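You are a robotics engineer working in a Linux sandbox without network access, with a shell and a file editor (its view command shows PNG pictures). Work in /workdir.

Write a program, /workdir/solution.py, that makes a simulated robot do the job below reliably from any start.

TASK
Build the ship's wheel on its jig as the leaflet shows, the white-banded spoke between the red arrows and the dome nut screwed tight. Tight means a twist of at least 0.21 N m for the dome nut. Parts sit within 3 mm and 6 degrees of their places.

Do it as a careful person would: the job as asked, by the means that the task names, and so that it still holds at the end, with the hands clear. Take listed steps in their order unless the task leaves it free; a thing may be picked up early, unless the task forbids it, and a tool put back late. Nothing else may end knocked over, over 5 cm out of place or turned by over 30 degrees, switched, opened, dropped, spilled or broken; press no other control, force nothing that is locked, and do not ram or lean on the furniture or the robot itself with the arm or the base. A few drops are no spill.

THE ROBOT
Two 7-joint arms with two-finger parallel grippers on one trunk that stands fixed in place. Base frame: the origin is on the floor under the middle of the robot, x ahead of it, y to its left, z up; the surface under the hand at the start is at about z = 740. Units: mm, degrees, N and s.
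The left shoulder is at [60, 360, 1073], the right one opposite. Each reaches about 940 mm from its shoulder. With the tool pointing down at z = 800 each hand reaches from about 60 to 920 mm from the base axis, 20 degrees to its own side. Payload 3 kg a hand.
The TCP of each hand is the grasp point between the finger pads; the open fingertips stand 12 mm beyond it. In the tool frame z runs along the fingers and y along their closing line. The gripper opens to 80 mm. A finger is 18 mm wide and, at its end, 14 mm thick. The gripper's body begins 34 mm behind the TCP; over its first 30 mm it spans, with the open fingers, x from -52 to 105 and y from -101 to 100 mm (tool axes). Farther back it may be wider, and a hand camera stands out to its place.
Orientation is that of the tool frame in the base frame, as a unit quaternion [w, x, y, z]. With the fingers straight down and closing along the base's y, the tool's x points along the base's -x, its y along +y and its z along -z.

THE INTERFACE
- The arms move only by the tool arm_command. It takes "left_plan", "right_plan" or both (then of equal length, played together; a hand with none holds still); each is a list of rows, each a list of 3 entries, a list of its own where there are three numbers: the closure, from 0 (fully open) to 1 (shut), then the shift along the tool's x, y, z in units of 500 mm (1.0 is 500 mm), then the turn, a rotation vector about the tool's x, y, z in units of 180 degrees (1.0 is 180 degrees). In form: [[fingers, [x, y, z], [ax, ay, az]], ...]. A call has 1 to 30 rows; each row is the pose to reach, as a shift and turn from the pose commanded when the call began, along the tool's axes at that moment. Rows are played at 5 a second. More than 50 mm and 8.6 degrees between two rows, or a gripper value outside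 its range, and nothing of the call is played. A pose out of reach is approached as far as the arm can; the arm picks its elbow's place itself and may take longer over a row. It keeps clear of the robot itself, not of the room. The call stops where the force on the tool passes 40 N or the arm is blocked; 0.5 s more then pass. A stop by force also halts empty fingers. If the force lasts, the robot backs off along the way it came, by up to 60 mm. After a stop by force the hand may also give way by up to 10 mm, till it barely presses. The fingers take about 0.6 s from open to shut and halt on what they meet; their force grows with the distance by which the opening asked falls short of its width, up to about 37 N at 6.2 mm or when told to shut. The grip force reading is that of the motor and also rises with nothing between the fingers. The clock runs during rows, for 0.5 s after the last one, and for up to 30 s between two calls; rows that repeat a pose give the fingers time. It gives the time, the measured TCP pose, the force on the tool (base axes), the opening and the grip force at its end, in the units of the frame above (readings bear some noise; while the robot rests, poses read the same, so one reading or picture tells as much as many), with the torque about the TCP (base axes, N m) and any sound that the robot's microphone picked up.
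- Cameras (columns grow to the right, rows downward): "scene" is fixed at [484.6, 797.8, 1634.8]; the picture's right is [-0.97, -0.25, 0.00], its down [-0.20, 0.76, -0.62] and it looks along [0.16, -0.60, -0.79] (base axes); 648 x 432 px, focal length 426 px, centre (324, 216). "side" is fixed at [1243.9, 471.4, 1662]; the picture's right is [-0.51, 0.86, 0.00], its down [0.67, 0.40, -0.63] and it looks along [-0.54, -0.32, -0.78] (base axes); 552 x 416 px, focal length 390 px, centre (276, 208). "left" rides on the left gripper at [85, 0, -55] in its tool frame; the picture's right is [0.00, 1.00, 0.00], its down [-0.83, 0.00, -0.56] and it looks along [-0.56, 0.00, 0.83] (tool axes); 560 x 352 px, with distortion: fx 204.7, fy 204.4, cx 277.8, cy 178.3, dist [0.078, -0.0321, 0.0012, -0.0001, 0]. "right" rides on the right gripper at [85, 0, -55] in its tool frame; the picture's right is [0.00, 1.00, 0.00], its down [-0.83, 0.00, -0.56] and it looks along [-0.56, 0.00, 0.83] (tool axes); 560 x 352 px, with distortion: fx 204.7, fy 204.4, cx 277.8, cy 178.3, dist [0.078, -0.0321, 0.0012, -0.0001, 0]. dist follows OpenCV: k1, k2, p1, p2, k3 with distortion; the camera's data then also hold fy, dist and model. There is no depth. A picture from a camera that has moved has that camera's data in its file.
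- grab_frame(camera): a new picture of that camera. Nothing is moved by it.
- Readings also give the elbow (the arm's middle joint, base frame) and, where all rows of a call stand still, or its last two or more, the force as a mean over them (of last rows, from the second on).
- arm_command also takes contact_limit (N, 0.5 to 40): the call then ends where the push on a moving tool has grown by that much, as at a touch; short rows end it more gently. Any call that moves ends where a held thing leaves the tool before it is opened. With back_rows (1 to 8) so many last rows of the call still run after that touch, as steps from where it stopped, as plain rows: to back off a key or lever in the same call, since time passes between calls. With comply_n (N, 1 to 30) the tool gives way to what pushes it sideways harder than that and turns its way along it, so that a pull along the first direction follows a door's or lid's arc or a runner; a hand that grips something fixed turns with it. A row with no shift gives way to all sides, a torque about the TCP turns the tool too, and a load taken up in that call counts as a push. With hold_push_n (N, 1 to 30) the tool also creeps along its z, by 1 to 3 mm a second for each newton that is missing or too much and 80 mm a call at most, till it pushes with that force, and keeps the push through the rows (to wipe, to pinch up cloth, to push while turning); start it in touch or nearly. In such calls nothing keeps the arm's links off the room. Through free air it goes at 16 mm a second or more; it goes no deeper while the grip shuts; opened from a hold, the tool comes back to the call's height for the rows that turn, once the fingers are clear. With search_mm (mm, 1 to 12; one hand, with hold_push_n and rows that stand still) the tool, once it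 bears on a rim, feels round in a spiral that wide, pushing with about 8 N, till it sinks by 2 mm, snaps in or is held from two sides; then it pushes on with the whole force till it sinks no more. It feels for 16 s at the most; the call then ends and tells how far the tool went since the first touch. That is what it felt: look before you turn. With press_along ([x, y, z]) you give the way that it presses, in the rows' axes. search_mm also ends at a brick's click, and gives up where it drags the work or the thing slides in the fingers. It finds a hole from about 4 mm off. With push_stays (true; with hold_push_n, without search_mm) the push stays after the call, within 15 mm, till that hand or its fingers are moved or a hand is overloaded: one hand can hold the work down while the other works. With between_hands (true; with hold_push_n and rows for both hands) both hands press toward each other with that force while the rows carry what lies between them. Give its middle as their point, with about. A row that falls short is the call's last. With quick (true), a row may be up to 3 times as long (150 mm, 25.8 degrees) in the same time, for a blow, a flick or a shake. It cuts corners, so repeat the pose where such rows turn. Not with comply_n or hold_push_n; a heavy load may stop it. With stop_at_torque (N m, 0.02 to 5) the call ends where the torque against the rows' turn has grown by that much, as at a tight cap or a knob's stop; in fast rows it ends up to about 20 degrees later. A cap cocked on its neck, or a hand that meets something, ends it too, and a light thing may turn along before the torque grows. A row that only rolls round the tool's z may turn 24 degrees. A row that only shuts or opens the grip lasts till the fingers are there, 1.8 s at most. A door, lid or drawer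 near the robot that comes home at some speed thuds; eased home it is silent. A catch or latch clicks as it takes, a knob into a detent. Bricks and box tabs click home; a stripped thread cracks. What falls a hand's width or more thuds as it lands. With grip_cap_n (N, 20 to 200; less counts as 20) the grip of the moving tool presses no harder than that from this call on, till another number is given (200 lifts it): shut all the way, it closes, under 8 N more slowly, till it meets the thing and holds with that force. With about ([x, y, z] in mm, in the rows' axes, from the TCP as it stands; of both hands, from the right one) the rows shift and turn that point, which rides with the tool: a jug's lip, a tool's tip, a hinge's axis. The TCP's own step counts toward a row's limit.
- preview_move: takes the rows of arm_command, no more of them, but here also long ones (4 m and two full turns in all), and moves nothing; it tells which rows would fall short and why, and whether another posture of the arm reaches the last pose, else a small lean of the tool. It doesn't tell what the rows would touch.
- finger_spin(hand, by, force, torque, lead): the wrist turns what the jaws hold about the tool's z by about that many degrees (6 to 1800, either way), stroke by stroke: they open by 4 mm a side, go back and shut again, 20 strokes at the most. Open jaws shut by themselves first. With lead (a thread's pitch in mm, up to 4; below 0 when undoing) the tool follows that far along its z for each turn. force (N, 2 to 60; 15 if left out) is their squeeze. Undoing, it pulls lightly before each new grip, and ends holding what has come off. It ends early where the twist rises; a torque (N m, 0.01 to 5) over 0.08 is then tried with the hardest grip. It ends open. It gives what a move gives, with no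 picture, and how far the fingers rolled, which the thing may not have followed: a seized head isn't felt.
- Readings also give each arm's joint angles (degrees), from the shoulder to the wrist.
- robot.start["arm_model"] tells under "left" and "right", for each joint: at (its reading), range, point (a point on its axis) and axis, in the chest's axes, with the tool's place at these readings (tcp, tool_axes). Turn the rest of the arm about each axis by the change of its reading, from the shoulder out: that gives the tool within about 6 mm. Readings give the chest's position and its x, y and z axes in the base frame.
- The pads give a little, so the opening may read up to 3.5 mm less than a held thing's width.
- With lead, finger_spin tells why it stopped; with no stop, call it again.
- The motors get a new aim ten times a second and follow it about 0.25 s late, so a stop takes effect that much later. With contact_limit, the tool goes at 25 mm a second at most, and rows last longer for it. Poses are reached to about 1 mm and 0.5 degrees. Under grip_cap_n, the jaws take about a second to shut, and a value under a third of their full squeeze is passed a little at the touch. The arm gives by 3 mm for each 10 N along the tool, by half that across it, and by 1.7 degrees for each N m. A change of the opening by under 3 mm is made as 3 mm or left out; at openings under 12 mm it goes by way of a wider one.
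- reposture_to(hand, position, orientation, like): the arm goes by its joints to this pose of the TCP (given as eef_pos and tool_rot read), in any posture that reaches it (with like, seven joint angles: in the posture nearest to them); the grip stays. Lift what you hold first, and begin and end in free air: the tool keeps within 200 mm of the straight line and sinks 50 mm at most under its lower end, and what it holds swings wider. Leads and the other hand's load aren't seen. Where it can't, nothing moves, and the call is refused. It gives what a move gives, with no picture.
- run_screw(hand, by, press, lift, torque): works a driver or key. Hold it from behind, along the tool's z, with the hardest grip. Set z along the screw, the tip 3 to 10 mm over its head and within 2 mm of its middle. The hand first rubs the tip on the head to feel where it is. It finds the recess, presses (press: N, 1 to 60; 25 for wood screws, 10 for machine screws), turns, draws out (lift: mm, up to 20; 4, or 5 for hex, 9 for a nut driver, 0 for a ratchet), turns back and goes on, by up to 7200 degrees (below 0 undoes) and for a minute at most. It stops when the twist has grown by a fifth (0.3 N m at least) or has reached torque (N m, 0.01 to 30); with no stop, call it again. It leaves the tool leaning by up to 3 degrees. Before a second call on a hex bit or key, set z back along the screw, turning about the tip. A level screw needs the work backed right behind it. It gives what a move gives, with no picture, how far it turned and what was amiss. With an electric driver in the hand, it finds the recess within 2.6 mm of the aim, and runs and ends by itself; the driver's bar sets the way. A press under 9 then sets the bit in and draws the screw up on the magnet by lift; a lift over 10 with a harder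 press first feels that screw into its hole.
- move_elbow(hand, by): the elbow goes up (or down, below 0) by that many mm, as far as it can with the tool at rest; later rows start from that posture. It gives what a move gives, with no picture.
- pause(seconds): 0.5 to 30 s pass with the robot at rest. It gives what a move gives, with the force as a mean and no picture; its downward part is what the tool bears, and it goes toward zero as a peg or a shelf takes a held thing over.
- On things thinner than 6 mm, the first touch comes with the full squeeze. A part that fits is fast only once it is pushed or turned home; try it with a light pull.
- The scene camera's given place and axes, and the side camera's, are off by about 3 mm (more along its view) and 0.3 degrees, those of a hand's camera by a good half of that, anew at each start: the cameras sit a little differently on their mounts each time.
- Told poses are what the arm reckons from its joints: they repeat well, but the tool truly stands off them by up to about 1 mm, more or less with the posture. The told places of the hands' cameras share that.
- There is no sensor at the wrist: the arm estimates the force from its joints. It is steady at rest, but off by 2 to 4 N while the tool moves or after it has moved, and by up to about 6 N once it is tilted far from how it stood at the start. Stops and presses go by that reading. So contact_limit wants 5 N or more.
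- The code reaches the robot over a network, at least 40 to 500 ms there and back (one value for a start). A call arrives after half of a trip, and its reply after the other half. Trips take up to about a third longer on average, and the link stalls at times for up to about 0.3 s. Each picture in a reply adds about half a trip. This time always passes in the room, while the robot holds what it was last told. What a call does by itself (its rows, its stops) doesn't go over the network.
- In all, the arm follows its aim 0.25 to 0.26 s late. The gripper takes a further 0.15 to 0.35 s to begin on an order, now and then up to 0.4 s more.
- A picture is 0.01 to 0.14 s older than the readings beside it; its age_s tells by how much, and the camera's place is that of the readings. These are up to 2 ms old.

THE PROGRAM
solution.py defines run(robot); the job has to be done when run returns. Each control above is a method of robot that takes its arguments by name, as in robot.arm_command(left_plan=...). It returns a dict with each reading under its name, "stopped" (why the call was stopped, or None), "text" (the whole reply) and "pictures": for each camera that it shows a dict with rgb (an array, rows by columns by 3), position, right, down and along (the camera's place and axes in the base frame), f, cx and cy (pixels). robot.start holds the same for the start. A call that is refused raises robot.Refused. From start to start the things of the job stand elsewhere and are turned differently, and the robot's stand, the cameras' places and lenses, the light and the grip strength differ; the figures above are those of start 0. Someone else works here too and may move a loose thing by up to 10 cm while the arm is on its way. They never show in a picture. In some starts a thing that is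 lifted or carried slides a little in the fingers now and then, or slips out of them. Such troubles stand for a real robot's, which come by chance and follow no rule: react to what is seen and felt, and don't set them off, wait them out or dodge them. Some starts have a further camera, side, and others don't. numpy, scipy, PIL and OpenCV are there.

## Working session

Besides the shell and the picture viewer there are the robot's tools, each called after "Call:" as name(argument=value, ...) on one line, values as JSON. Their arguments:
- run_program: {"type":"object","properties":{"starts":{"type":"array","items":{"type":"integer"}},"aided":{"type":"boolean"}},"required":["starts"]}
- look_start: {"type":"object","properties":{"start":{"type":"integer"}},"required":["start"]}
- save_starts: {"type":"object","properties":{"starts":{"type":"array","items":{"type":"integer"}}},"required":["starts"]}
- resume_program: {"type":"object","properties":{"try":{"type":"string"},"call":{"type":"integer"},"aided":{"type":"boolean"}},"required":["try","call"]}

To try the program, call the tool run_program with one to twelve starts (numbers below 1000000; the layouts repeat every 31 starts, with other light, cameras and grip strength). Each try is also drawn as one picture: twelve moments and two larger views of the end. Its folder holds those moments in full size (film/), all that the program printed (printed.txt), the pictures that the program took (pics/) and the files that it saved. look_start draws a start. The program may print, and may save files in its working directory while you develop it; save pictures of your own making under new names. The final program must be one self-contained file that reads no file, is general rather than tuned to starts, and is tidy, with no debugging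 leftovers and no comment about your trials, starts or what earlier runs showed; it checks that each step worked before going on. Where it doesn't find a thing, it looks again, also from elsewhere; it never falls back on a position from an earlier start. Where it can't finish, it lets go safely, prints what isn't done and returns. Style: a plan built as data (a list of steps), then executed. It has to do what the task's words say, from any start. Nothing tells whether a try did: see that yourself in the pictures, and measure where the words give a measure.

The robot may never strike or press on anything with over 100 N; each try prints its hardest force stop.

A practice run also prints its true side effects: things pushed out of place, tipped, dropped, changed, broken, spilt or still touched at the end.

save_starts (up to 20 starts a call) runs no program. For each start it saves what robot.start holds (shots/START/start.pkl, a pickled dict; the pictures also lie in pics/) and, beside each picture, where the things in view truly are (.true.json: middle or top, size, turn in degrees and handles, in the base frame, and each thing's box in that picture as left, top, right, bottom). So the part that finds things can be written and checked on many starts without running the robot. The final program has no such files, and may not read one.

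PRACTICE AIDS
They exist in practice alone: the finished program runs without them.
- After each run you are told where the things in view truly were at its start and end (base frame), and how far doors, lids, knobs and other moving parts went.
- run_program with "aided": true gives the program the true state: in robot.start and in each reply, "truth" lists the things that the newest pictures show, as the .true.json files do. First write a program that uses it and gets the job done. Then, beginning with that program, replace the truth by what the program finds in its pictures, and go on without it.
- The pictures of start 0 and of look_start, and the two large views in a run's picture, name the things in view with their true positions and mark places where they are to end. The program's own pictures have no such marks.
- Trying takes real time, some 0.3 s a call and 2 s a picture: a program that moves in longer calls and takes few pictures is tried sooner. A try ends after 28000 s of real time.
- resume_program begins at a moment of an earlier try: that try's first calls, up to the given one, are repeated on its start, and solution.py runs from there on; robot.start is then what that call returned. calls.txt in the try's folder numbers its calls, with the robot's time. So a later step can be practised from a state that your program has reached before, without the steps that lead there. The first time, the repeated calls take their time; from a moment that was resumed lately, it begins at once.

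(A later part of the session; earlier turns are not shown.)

Call:
run_program(starts=[673,70,71,72,73,74])

```text
start 673: the program ran to its end; ended at 1915 s after 809 calls; force stops 0; side effects: none; picture: runs/057_start673/film.png
truly, at the start (base frame, mm): wheel hub middle [912.0, -220.0, 758.0], turned -104.0 degrees; wheel spoke middle [781.0, 373.0, 751.0], turned 86.0 degrees; rim segment middle [590.0, -402.0, 750.0], turned -102.0 degrees; wheel spoke middle [638.0, 346.0, 751.0], turned -88.0 degrees; rim segment middle [779.0, -144.0, 750.0], turned -177.0 degrees; king spoke middle [687.0, 369.0, 751.0], turned 87.0 degrees; rim segment middle [514.0, -319.0, 750.0], turned 13.0 degrees; wheel spoke middle [881.0, 341.0, 751.0], turned 90.0 degrees; rim segment middle [584.0, -289.0, 750.0], turned 1.0 degrees; wheel spoke middle [550.0, 368.0, 751.0], turned -86.0 degrees; rim segment middle [586.0, -176.0, 750.0], turned -163.0 degrees; wheel spoke middle [735.0, 398.0, 751.0], turned -90.0 degrees; rim segment middle [685.0, -359.0, 750.0], turned 10.0 degrees; wheel spoke middle [836.0, 359.0, 751.0], turned -91.0 degrees; rim segment middle [673.0, -165.0, 750.0], turned -49.0 degrees; wheel spoke middle [598.0, 414.0, 751.0], turned 90.0 degrees
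truly, at the end (base frame, mm): wheel hub middle [735.0, 70.0, 770.0], turned -90.0 degrees; wheel spoke middle [662.0, 143.0, 763.0], turned 135.0 degrees; rim segment middle [627.0, 114.0, 762.0], turned 158.0 degrees; wheel spoke middle [735.0, -33.0, 763.0], turned -90.0 degrees; rim segment middle [626.0, 25.0, 762.0], turned -158.0 degrees; king spoke middle [838.0, 70.0, 763.0], turned 0.0 degrees; rim segment middle [843.0, 115.0, 762.0], turned 23.0 degrees; wheel spoke middle [808.0, -3.0, 763.0], turned -45.0 degrees; rim segment middle [780.0, 178.0, 762.0], turned 67.0 degrees; wheel spoke middle [808.0, 143.0, 763.0], turned 45.0 degrees; rim segment middle [843.0, 25.0, 762.0], turned -23.0 degrees; wheel spoke middle [661.0, -3.0, 763.0], turned -135.0 degrees; rim segment middle [690.0, 179.0, 762.0], turned 113.0 degrees; wheel spoke middle [631.0, 69.0, 763.0], turned -180.0 degrees; rim segment middle [690.0, -38.0, 762.0], turned -112.0 degrees; wheel spoke middle [735.0, 174.0, 763.0], turned 90.0 degrees
seat the hub: the hub slipped out of the fingers
seat the white-banded spoke at 0 degrees: the fingers did not get hold of the white-banded spoke
seat the spoke at 225 degrees: the spoke slipped out of the fingers
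seat the segment at 22.5 degrees: the segment slipped out of the fingers
seat the segment at 22.5 degrees: the fingers did not get hold of the segment
seat the segment at 22.5 degrees: the fingers did not get hold of the segment
seat the segment at 22.5 degrees: the fingers did not get hold of the segment
seat the segment at 22.5 degrees: the fingers did not get hold of the segment
seat the segment at 22.5 degrees: the fingers did not get hold of the segment
seat the segment at 22.5 degrees: the fingers did not get hold of the segment
seat the segment at 22.5 degrees: there is no way to take the segment
seat the segment at 22.5 degrees: the segment slipped out of the fingers
seat the segment at 292.5 degrees: the segment slipped out of the fingers
seat the segment at 67.5 degrees: the segment slipped out of the fingers
seat the segment at 337.5 degrees: the segment slipped out of the fingers

start 70: the program ran to its end; ended at 1044 s after 478 calls; force stops 0; side effects: none; picture: runs/057_start70/film.png
truly, at the start (base frame, mm): wheel hub middle [729.0, -98.0, 758.0], turned 33.0 degrees; wheel spoke middle [631.0, 463.0, 751.0], turned 87.0 degrees; rim segment middle [388.0, -159.0, 750.0], turned 3.0 degrees; wheel spoke middle [491.0, 367.0, 751.0], turned -88.0 degrees; rim segment middle [407.0, -361.0, 750.0], turned -1.0 degrees; king spoke middle [539.0, 414.0, 751.0], turned 90.0 degrees; rim segment middle [463.0, -169.0, 750.0], turned 176.0 degrees; wheel spoke middle [743.0, 397.0, 751.0], turned 95.0 degrees; rim segment middle [473.0, -302.0, 750.0], turned 6.0 degrees; wheel spoke middle [383.0, 313.0, 751.0], turned 81.0 degrees; rim segment middle [529.0, -173.0, 750.0], turned 15.0 degrees; wheel spoke middle [584.0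, 386.0, 751.0], turned -90.0 degrees; rim segment middle [505.0, -410.0, 750.0], turned 31.0 degrees; wheel spoke middle [681.0, 385.0, 751.0], turned -88.0 degrees; rim segment middle [624.0, -176.0, 750.0], turned 158.0 degrees; wheel spoke middle [448.0, 414.0, 751.0], turned 90.0 degrees
truly, at the end (base frame, mm): wheel hub middle [585.0, 70.0, 770.0], turned 90.0 degrees; wheel spoke middle [658.0, -4.0, 763.0], turned -45.0 degrees; rim segment middle [693.0, 114.0, 762.0], turned 23.0 degrees; wheel spoke middle [586.0, -34.0, 763.0], turned -90.0 degrees; rim segment middle [630.0, 178.0, 762.0], turned 67.0 degrees; king spoke middle [689.0, 70.0, 763.0], turned 0.0 degrees; rim segment middle [477.0, 24.0, 762.0], turned -157.0 degrees; wheel spoke middle [512.0, 143.0, 763.0], turned 135.0 degrees; rim segment middle [693.0, 25.0, 762.0], turned -23.0 degrees; wheel spoke middle [658.0, 142.0, 763.0], turned 45.0 degrees; rim segment middle [630.0, -39.0, 762.0], turned -68.0 degrees; wheel spoke middle [482.0, 69.0, 763.0], turned -180.0 degrees; rim segment middle [476.0, 114.0, 762.0], turned 158.0 degrees; wheel spoke middle [512.0, -4.0, 763.0], turned -135.0 degrees; rim segment middle [539.0, 178.0, 762.0], turned 112.0 degrees; wheel spoke middle [585.0, 174.0, 763.0], turned 90.0 degrees
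seat the hub: the hub slipped out of the fingers
seat the segment at 112.5 degrees: the segment slipped out of the fingers

start 71: the program ran to its end; ended at 1233 s after 529 calls; force stops 0; side effects: none; picture: runs/057_start71/film.png
truly, at the start (base frame, mm): wheel hub middle [676.0, -97.0, 758.0], turned 0.0 degrees; wheel spoke middle [626.0, 447.0, 751.0], turned 90.0 degrees; rim segment middle [382.0, -57.0, 750.0], turned -64.0 degrees; wheel spoke middle [493.0, 436.0, 751.0], turned -90.0 degrees; rim segment middle [398.0, -323.0, 750.0], turned 36.0 degrees; king spoke middle [534.0, 491.0, 751.0], turned 88.0 degrees; rim segment middle [450.0, -154.0, 750.0], turned 38.0 degrees; wheel spoke middle [800.0, 408.0, 751.0], turned 97.0 degrees; rim segment middle [471.0, -273.0, 750.0], turned 0.0 degrees; wheel spoke middle [386.0, 467.0, 751.0], turned -88.0 degrees; rim segment middle [521.0, -133.0, 750.0], turned 1.0 degrees; wheel spoke middle [579.0, 458.0, 751.0], turned -92.0 degrees; rim segment middle [501.0, -372.0, 750.0], turned -72.0 degrees; wheel spoke middle [677.0, 427.0, 751.0], turned -85.0 degrees; rim segment middle [588.0, -164.0, 750.0], turned -15.0 degrees; wheel spoke middle [432.0, 462.0, 751.0], turned 92.0 degrees
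truly, at the end (base frame, mm): wheel hub middle [585.0, 120.0, 770.0], turned 0.0 degrees; wheel spoke middle [658.0, 194.0, 763.0], turned 45.0 degrees; rim segment middle [477.0, 165.0, 762.0], turned 158.0 degrees; wheel spoke middle [512.0, 47.0, 763.0], turned -135.0 degrees; rim segment middle [693.0, 76.0, 762.0], turned -22.0 degrees; king spoke middle [688.0, 120.0, 763.0], turned 0.0 degrees; rim segment middle [540.0, 228.0, 762.0], turned 113.0 degrees; wheel spoke middle [584.0, 224.0, 763.0], turned 90.0 degrees; rim segment middle [541.0, 12.0, 762.0], turned -112.0 degrees; wheel spoke middle [512.0, 193.0, 763.0], turned 135.0 degrees; rim segment middle [629.0, 229.0, 762.0], turned 67.0 degrees; wheel spoke middle [482.0, 120.0, 763.0], turned 180.0 degrees; rim segment middle [630.0, 11.0, 762.0], turned -68.0 degrees; wheel spoke middle [585.0, 16.0, 763.0], turned -90.0 degrees; rim segment middle [693.0, 165.0, 762.0], turned 23.0 degrees; wheel spoke middle [658.0, 47.0, 763.0], turned -45.0 degrees
seat the spoke at 45 degrees: the fingers did not get hold of the spoke
seat the segment at 112.5 degrees: the segment slipped out of the fingers
seat the segment at 202.5 degrees: the segment slipped out of the fingers
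seat the segment at 67.5 degrees: the segment slipped out of the fingers
seat the segment at 157.5 degrees: the segment slipped out of the fingers
seat the segment at 247.5 degrees: the segment slipped out of the fingers
seat the cap: the cap slipped out of the fingers
start the dome nut: the dome nut is not seen in its place

start 72: the program ran to its end; ended at 1023 s after 461 calls; force stops 0; side effects: none; picture: runs/057_start72/film.png
truly, at the start (base frame, mm): wheel hub middle [667.0, -136.0, 758.0], turned -90.0 degrees; wheel spoke middle [629.0, 473.0, 751.0], turned 94.0 degrees; rim segment middle [404.0, -122.0, 750.0], turned 7.0 degrees; wheel spoke middle [491.0, 403.0, 751.0], turned -87.0 degrees; rim segment middle [399.0, -274.0, 750.0], turned -2.0 degrees; king spoke middle [537.0, 441.0, 751.0], turned 87.0 degrees; rim segment middle [475.0, -122.0, 750.0], turned 11.0 degrees; wheel spoke middle [718.0, 357.0, 751.0], turned 87.0 degrees; rim segment middle [580.0, -386.0, 750.0], turned -167.0 degrees; wheel spoke middle [400.0, 400.0, 751.0], turned -83.0 degrees; rim segment middle [542.0, -154.0, 750.0], turned -3.0 degrees; wheel spoke middle [584.0, 436.0, 751.0], turned -90.0 degrees; rim segment middle [631.0, -273.0, 750.0], turned -36.0 degrees; wheel spoke middle [675.0, 436.0, 751.0], turned -90.0 degrees; rim segment middle [592.0, -135.0, 750.0], turned 3.0 degrees; wheel spoke middle [448.0, 464.0, 751.0], turned 90.0 degrees
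truly, at the end (base frame, mm): wheel hub middle [585.0, 120.0, 770.0], turned -90.0 degrees; wheel spoke middle [585.0, 223.0, 763.0], turned 90.0 degrees; rim segment middle [477.0, 164.0, 762.0], turned 158.0 degrees; wheel spoke middle [511.0, 47.0, 763.0], turned -135.0 degrees; rim segment middle [630.0, 12.0, 762.0], turned -68.0 degrees; king spoke middle [687.0, 120.0, 763.0], turned 0.0 degrees; rim segment middle [540.0, 227.0, 762.0], turned 113.0 degrees; wheel spoke middle [658.0, 47.0, 763.0], turned -45.0 degrees; rim segment middle [477.0, 75.0, 762.0], turned -158.0 degrees; wheel spoke middle [585.0, 18.0, 763.0], turned -90.0 degrees; rim segment middle [693.0, 165.0, 762.0], turned 23.0 degrees; wheel spoke middle [482.0, 120.0, 763.0], turned -180.0 degrees; rim segment middle [692.0, 75.0, 762.0], turned -22.0 degrees; wheel spoke middle [512.0, 193.0, 763.0], turned 135.0 degrees; rim segment middle [629.0, 228.0, 762.0], turned 68.0 degrees; wheel spoke middle [658.0, 193.0, 763.0], turned 45.0 degrees
seat the hub: the hub slipped out of the fingers
seat the segment at 112.5 degrees: the segment slipped out of the fingers
seat the segment at 292.5 degrees: the segment slipped out of the fingers
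seat the cap: the cap slipped out of the fingers

start 73: the program ran to its end; ended at 1106 s after 485 calls; force stops 0; side effects: none; picture: runs/057_start73/film.png
truly, at the start (base frame, mm): wheel hub middle [813.0, -140.0, 758.0], turned 42.0 degrees; wheel spoke middle [731.0, 404.0, 751.0], turned 92.0 degrees; rim segment middle [498.0, -24.0, 750.0], turned 20.0 degrees; wheel spoke middle [593.0, 436.0, 751.0], turned -90.0 degrees; rim segment middle [506.0, -318.0, 750.0], turned -176.0 degrees; king spoke middle [638.0, 408.0, 751.0], turned 95.0 degrees; rim segment middle [539.0, -135.0, 750.0], turned -2.0 degrees; wheel spoke middle [884.0, 490.0, 751.0], turned 89.0 degrees; rim segment middle [572.0, -250.0, 750.0], turned 8.0 degrees; wheel spoke middle [488.0, 468.0, 751.0], turned -91.0 degrees; rim segment middle [601.0, -135.0, 750.0], turned -8.0 degrees; wheel spoke middle [684.0, 436.0, 751.0], turned -90.0 degrees; rim segment middle [627.0, -266.0, 750.0], turned -1.0 degrees; wheel spoke middle [812.0, 469.0, 751.0], turned -109.0 degrees; rim segment middle [715.0, -124.0, 750.0], turned -8.0 degrees; wheel spoke middle [535.0, 466.0, 751.0], turned 91.0 degrees
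truly, at the end (base frame, mm): wheel hub middle [685.0, 120.0, 770.0], turned 90.0 degrees; wheel spoke middle [685.0, 223.0, 763.0], turned 90.0 degrees; rim segment middle [729.0, 228.0, 762.0], turned 68.0 degrees; wheel spoke middle [684.0, 16.0, 763.0], turned -90.0 degrees; rim segment middle [577.0, 75.0, 762.0], turned -157.0 degrees; king spoke middle [789.0, 120.0, 763.0], turned 0.0 degrees; rim segment middle [793.0, 165.0, 762.0], turned 23.0 degrees; wheel spoke middle [612.0, 193.0, 763.0], turned 135.0 degrees; rim segment middle [576.0, 164.0, 762.0], turned 158.0 degrees; wheel spoke middle [611.0, 47.0, 763.0], turned -135.0 degrees; rim segment middle [793.0, 76.0, 762.0], turned -23.0 degrees; wheel spoke middle [758.0, 47.0, 763.0], turned -45.0 degrees; rim segment middle [640.0, 228.0, 762.0], turned 113.0 degrees; wheel spoke middle [582.0, 120.0, 763.0], turned -180.0 degrees; rim segment middle [729.0, 11.0, 762.0], turned -68.0 degrees; wheel spoke middle [758.0, 193.0, 763.0], turned 45.0 degrees
seat the hub: the hub slipped out of the fingers
seat the spoke at 180 degrees: the spoke is not seen in its place
seat the cap: the cap slipped out of the fingers

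start 74: the program ran to its end; ended at 1027 s after 473 calls; force stops 1, the hardest at 40 N; side effects: none; picture: runs/057_start74/film.png
truly, at the start (base frame, mm): wheel hub middle [704.0, -162.0, 758.0], turned -164.0 degrees; wheel spoke middle [677.0, 484.0, 751.0], turned 94.0 degrees; rim segment middle [426.0, -238.0, 750.0], turned 52.0 degrees; wheel spoke middle [547.0, 468.0, 751.0], turned -90.0 degrees; rim segment middle [603.0, -288.0, 750.0], turned 156.0 degrees; king spoke middle [590.0, 482.0, 751.0], turned 93.0 degrees; rim segment middle [519.0, -121.0, 750.0], turned 2.0 degrees; wheel spoke middle [801.0, 446.0, 751.0], turned 110.0 degrees; rim segment middle [538.0, -252.0, 750.0], turned -4.0 degrees; wheel spoke middle [440.0, 422.0, 751.0], turned -97.0 degrees; rim segment middle [600.0, -147.0, 750.0], turned 14.0 degrees; wheel spoke middle [634.0, 436.0, 751.0], turned -90.0 degrees; rim segment middle [508.0, -348.0, 750.0], turned -48.0 degrees; wheel spoke middle [725.0, 435.0, 751.0], turned -93.0 degrees; rim segment middle [826.0, -115.0, 750.0], turned 30.0 degrees; wheel spoke middle [503.0, 469.0, 751.0], turned 91.0 degrees
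truly, at the end (base frame, mm): wheel hub middle [635.0, 120.0, 770.0], turned 180.0 degrees; wheel spoke middle [708.0, 47.0, 763.0], turned -45.0 degrees; rim segment middle [744.0, 75.0, 762.0], turned -23.0 degrees; wheel spoke middle [561.0, 47.0, 763.0], turned -135.0 degrees; rim segment middle [527.0, 165.0, 762.0], turned 157.0 degrees; king spoke middle [739.0, 120.0, 763.0], turned 0.0 degrees; rim segment middle [743.0, 165.0, 762.0], turned 24.0 degrees; wheel spoke middle [635.0, 223.0, 763.0], turned 90.0 degrees; rim segment middle [589.0, 11.0, 762.0], turned -113.0 degrees; wheel spoke middle [562.0, 193.0, 763.0], turned 135.0 degrees; rim segment middle [679.0, 228.0, 762.0], turned 67.0 degrees; wheel spoke middle [635.0, 16.0, 763.0], turned -90.0 degrees; rim segment middle [679.0, 11.0, 762.0], turned -67.0 degrees; wheel spoke middle [531.0, 120.0, 763.0], turned 180.0 degrees; rim segment middle [590.0, 228.0, 762.0], turned 112.0 degrees; wheel spoke middle [707.0, 193.0, 763.0], turned 45.0 degrees
seat the hub: the hub slipped out of the fingers
seat the segment at 157.5 degrees: the segment slipped out of the fingers
seat the segment at 247.5 degrees: the segment slipped out of the fingers
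seat the cap: the cap slipped out of the fingers
start the dome nut: the dome nut slipped out of the fingers
```

```bash
cd /workdir && for d in runs/057_*; do echo $d $(tail -1 $d/log.txt) $(grep -A1 FORCED $d/log.txt | grep -v '^--' | paste - - | awk '{printf "%s:%s ", substr($2,1,3), $NF}'); done; ./R 057 | grep 673 | cut -c1-1500; grep -B6 "40 N" runs/057_start74/log.txt | sed -E 's/array//g; s/ +/ /g' | cut -c1-140 | head -8
```

```text
runs/057_start673 END [] hub:0.0 whi:21.1 spo:21.4 seg:0.0 seg:0.0 seg:0.0 seg:25.2 seg:0.0 cap:37.1 dom:27.5
runs/057_start70 END [] hub:0.0 whi:21.4 spo:21.4 spo:21.8 spo:21.4 seg:0.0 seg:25.6 seg:25.6
runs/057_start71 END [] hub:26.7 spo:21.4 spo:21.4 seg:25.7 seg:0.0 seg:0.0 seg:0.0 cap:9.2 dom:27.4
runs/057_start72 END [] hub:0.0 spo:21.4 spo:21.4 seg:0.0 seg:0.0 cap:0.0 dom:27.3
runs/057_start73 END [] whi:21.3 seg:25.8 seg:25.8 cap:9.5 dom:27.4
runs/057_start74 END [] hub:0.0 spo:21.2 spo:21.5 spo:21.5 seg:25.8 seg:25.8 seg:0.0 seg:0.0 cap:0.0 dom:27.3
== 057_start673 |hub slid NOTE gap 26.9 0.0 !SLIP + drop(r0,z30) ?hub(735,69,752 t0 0.89) |s0 !fingers did not get hold of the white-banded  + ?whi(675,467,751 t0 0.82) NOTE gap 21.4 21.1 B slid |s135 NOTE gap 21.8 21.4 B slid |s225 relayr4 + ?dom(580,-99,740 t0 0.87) !SLIP + drop(r261,z30) ?spo(751,368,754 t46 0.89) relayl24 + ?spo(757,358,751 t0 0.87) |s315 relayl62 + ?spo(759,359,751 t0 0.90) |g22.5 relayr45 + ?seg(541,-198,750 t0 0.91) !SLIP + drop(r134,z43) ?seg(645,-77,762 t89 0.92) MOVED segment ?seg(718,-144,750 t0 0.92) MOVED segment ?seg(747,-162,756 t73 0.79) relayl118 + ?seg(609,291,750 t0 0.91) relayr51 !fingers did not get hold of the segment + ?seg(780,-142,750 t0 0.86) relayr84 !fingers did not get hold of the segment + ?seg(780,-142,750 t0 0.84) relayr131 !fingers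 did not get hold of the segment + ?seg(780,-142,750 t0 0.86) relayr158 !fingers did not get hold of the segment + lag [-0.96 -1.45 -1.41 0.09 -0.11 -0.06] ?seg(780,-142,750 t0 0.84) relayr190 !fingers did not get hold of the segment + ?seg(780,-142,750 t0 0.85) relayr203 !fingers did not get hold of the segment + ?seg(780,-142,750 t0 0.87) relayr79 + ?seg(698,-240,750 t0 0.87) !there is no way to take the segment + ?seg(755,-164,750 t0 0.89) relayr34 + ?seg(542,-159,750 t0 0.93) NOTE gap 26.2 0.0 !SLIP + drop(r119,z26) ?seg(845,115,762 t0 0.89) |g292.5 NOTE gap 25.8 0.0 !SLIP + drop(r119,z27) ?seg(781,-39,762 t0 0.92) |g67.5 NOTE gap 25.8 0.0 !SLIP + drop(r119,z27) ?seg(781,179,762 t0 0.87) |g157.5 
 cmd right 2 {} None
 look 89 right t 779.0
 sight 0.86 [ 0.11 0.04 -0.22 0.02 0.03 0.02]
 held [-1.2 -0.68 -5.36 -0.14 0.02 -0.09] 0.86 [] slid
 cmd right 3 {} None
 lag [ 1.38 0.13 7.06 -0.14 0.28 -0. ]
 cmd right 2 {} stopped in row 2 (right hand): the force on the tool passed its limit at 40 N (the readings are from after the stop); the co
--
```

```bash
cd /workdir && awk '/STEP seat the segment at 22.5/{f=1} /STEP seat the segment at 112.5/{f=0} f' runs/057_start673/log.txt | grep -E "way | down| gap|search|hemming|inspect|look" | sed -E 's/the force on the tool changed.*tool got//; s/array//g; s/ +/ /g' | uniq | awk '/^ look/{l=$2; next} {print l":"$0}' | sed -n '18,62p' | cut -c1-175; grep stock runs/057_start673/log.txt | cut -c1-600
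```

```text
81: down None [-0.08 0.08 0.08 0.11 -0.05 -0.02] [0.7, -0.4, 1.7] 26.2
81: gap 19.4 42.1
84: search segment [619.81 300.39] [ 609.65 291.69 750. -0. -0. -138.54] 0.91
84: way None
84: hemming [('segment', ([ 780., -143.]), False), ('segment', ([ 719., -145.]), True), ('spoke', ([735., -50.]), False)]
84: way None
84: way right 51 ('relay', ([ 660., -180.]), 0, ([ -2., -27., 9., -128., -102., -10.]), 27.3) [ 779.94 -143.09] lean 17 [ 64. 52. -57.] [105. 33. -55.]
85: inspect [ 0.37 0.27 -0.9 0. 0. 0.08] 0.84
85: way right 51 ('relay', ([ 660., -180.]), 0, ([ -2., -29., 12., -128., -102., -10.]), 27.3) [ 779.59 -143.39] lean 17 [ 65. 52. -57.] [105. 33. -55.]
85: down stopped in row 7 (right hand): [ 1.88 -0.54 -10.68 -0.17 0.15 0.03] [0.7, 0.8, 0.4] 34.3
88: search segment [ 779.59 -143.39] [ 780.68 -142.65 750. -0. -0. -173.21] 0.86
88: way None
88: hemming [('segment', ([ 718., -145.]), True), ('segment', ([ 781., -143.]), False), ('spoke', ([735., -50.]), False)]
88: way None
88: way right 77 ('relay', ([ 700., -240.]), 0, ([ -5., -21., 12., 125., 98., -3.]), 28.7) [ 780.68 -142.64] lean 21 [ 44. 71. -71.] [ 89. 52. -77.]
89: inspect [ 0.73 0.18 -0.48 0. 0. 0.19] 0.9
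89: way right 84 ('relay', ([ 660., -180.]), 0, ([ -2., -27., 9., -128., -102., -10.]), 27.3) [ 779.98 -142.91] lean 17 [ 65. 51. -58.] [106. 32. -56.]
89: down stopped in row 7 (right hand): [ 3.48 -0.47 -14.34 -0.39 -0.08 0.02] [1.3, -0.6, 0.0] 34.0
92: search segment [ 779.98 -142.91] [ 780.71 -142.58 750. -0. -0. -173.19] 0.84
92: way None
92: hemming [('segment', ([ 718., -145.]), True), ('segment', ([ 781., -143.]), False), ('spoke', ([735., -50.]), False)]
92: way None
92: way right 77 ('relay', ([ 700., -240.]), 0, ([ -5., -21., 12., 125., 98., -3.]), 28.7) [ 780.71 -142.58] lean 21 [ 44. 71. -71.] [ 89. 52. -77.]
93: inspect [ 0.53 0.49 -0.13 0. 0. 0.2 ] 0.9
93: way right 131 ('relay', ([ 660., -180.]), 0, ([ -2., -32., 11., -121., -94., -25.]), 27.3) [ 780.24 -143.13] lean 31 [ 45. 70. -54.] [ 97. 46. -51.]
93: down stopped in row 8 (right hand): [ 2.11 -1.25 -6.95 -0.29 -0.05 0.03] [0.0, 0.5, 0.2] 34.7
96: search segment [ 780.24 -143.13] [ 780.64 -142.65 750. -0. -0. -173.3 ] 0.86
96: way None
96: hemming [('segment', ([ 718., -145.]), True), ('segment', ([ 781., -143.]), False), ('spoke', ([735., -50.]), False)]
96: way None
96: way right 77 ('relay', ([ 700., -240.]), 0, ([ -5., -21., 12., 125., 98., -3.]), 28.7) [ 780.64 -142.64] lean 21 [ 44. 71. -71.] [ 89. 52. -77.]
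97: inspect [ 0.82 0.21 -0.53 0. 0. 0.33] 0.9
97: way right 158 ('relay', ([ 660., -180.]), 0, ([ -2., -32., 11., -121., -94., -25.]), 27.3) [ 779.86 -142.94] lean 31 [ 45. 70. -54.] [ 97. 46. -51.]
97: down stopped in row 8 (right hand): [ 2.19 -1.38 -7.12 0.06 -0.07 -0.02] [-0.1, 0.0, -0.6] 34.7
100: search segment [ 779.86 -142.94] [ 780.62 -142.61 750. -0. -0. -173.22] 0.84
100: way None
100: hemming [('segment', ([ 718., -145.]), True), ('segment', ([ 781., -143.]), False), ('spoke', ([735., -50.]), False)]
100: way None
100: way right 77 ('relay', ([ 700., -240.]), 0, ([ -5., -21., 12., 125., 98., -3.]), 28.7) [ 780.63 -142.6 ] lean 21 [ 44. 71. -71.] [ 89. 52. -77.]
101: inspect [ 0.48 0.39 -0.14 0. 0. 0.2 ] 0.91
101: way right 190 ('relay', ([ 660., -180.]), 0, ([ -2., -32., 11., -121., -94., -25.]), 27.3) [ 780.2 -143.05] lean 31 [ 45. 70. -54.] [ 97. 46. -51.]
101: down stopped in row 8 (right hand): [ 3.12 -0.5 -6.97 -0.06 -0.16 0.13] [-1.0, -0.7, 0.5] 34.7
104: search segment [ 780.2 -143.05] [ 780.67 -142.67 750. -0. -0. -173.19] 0.85
104: way None
104: hemming [('segment', ([ 718., -145.]), True), ('segment', ([ 781., -143.]), False), ('spoke', ([735., -50.]), False)]
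stock [('spo', 882, 357), ('spo', 735, 383), ('whi', 688, 385), ('spo', 639, 331), ('spo', 783, 388), ('spo', 836, 344), ('spo', 552, 353), ('spo', 598, 430), ('seg', 688, -359), ('seg', 778, -144), ('seg', 586, -289), ('seg', 801, -304), ('seg', 517, -318), ('seg', 675, -166), ('seg', 590, -404), ('seg', 584, -177), ('cap', 792, -426), ('hub', 912, -220), ('dom', 608, -81)] missing {}
```

```bash
cd /workdir && python3 final.py && grep -c -E "\blog\(\"|keep\(|FORCED" solution.py; md5sum solution.py; cp solution.py final_058.py; rm -rf src_058; cp -r src src_058
```

```text
unused def run
2014 lines
0
354dd369ce297394abb09541218665f2  solution.py
```

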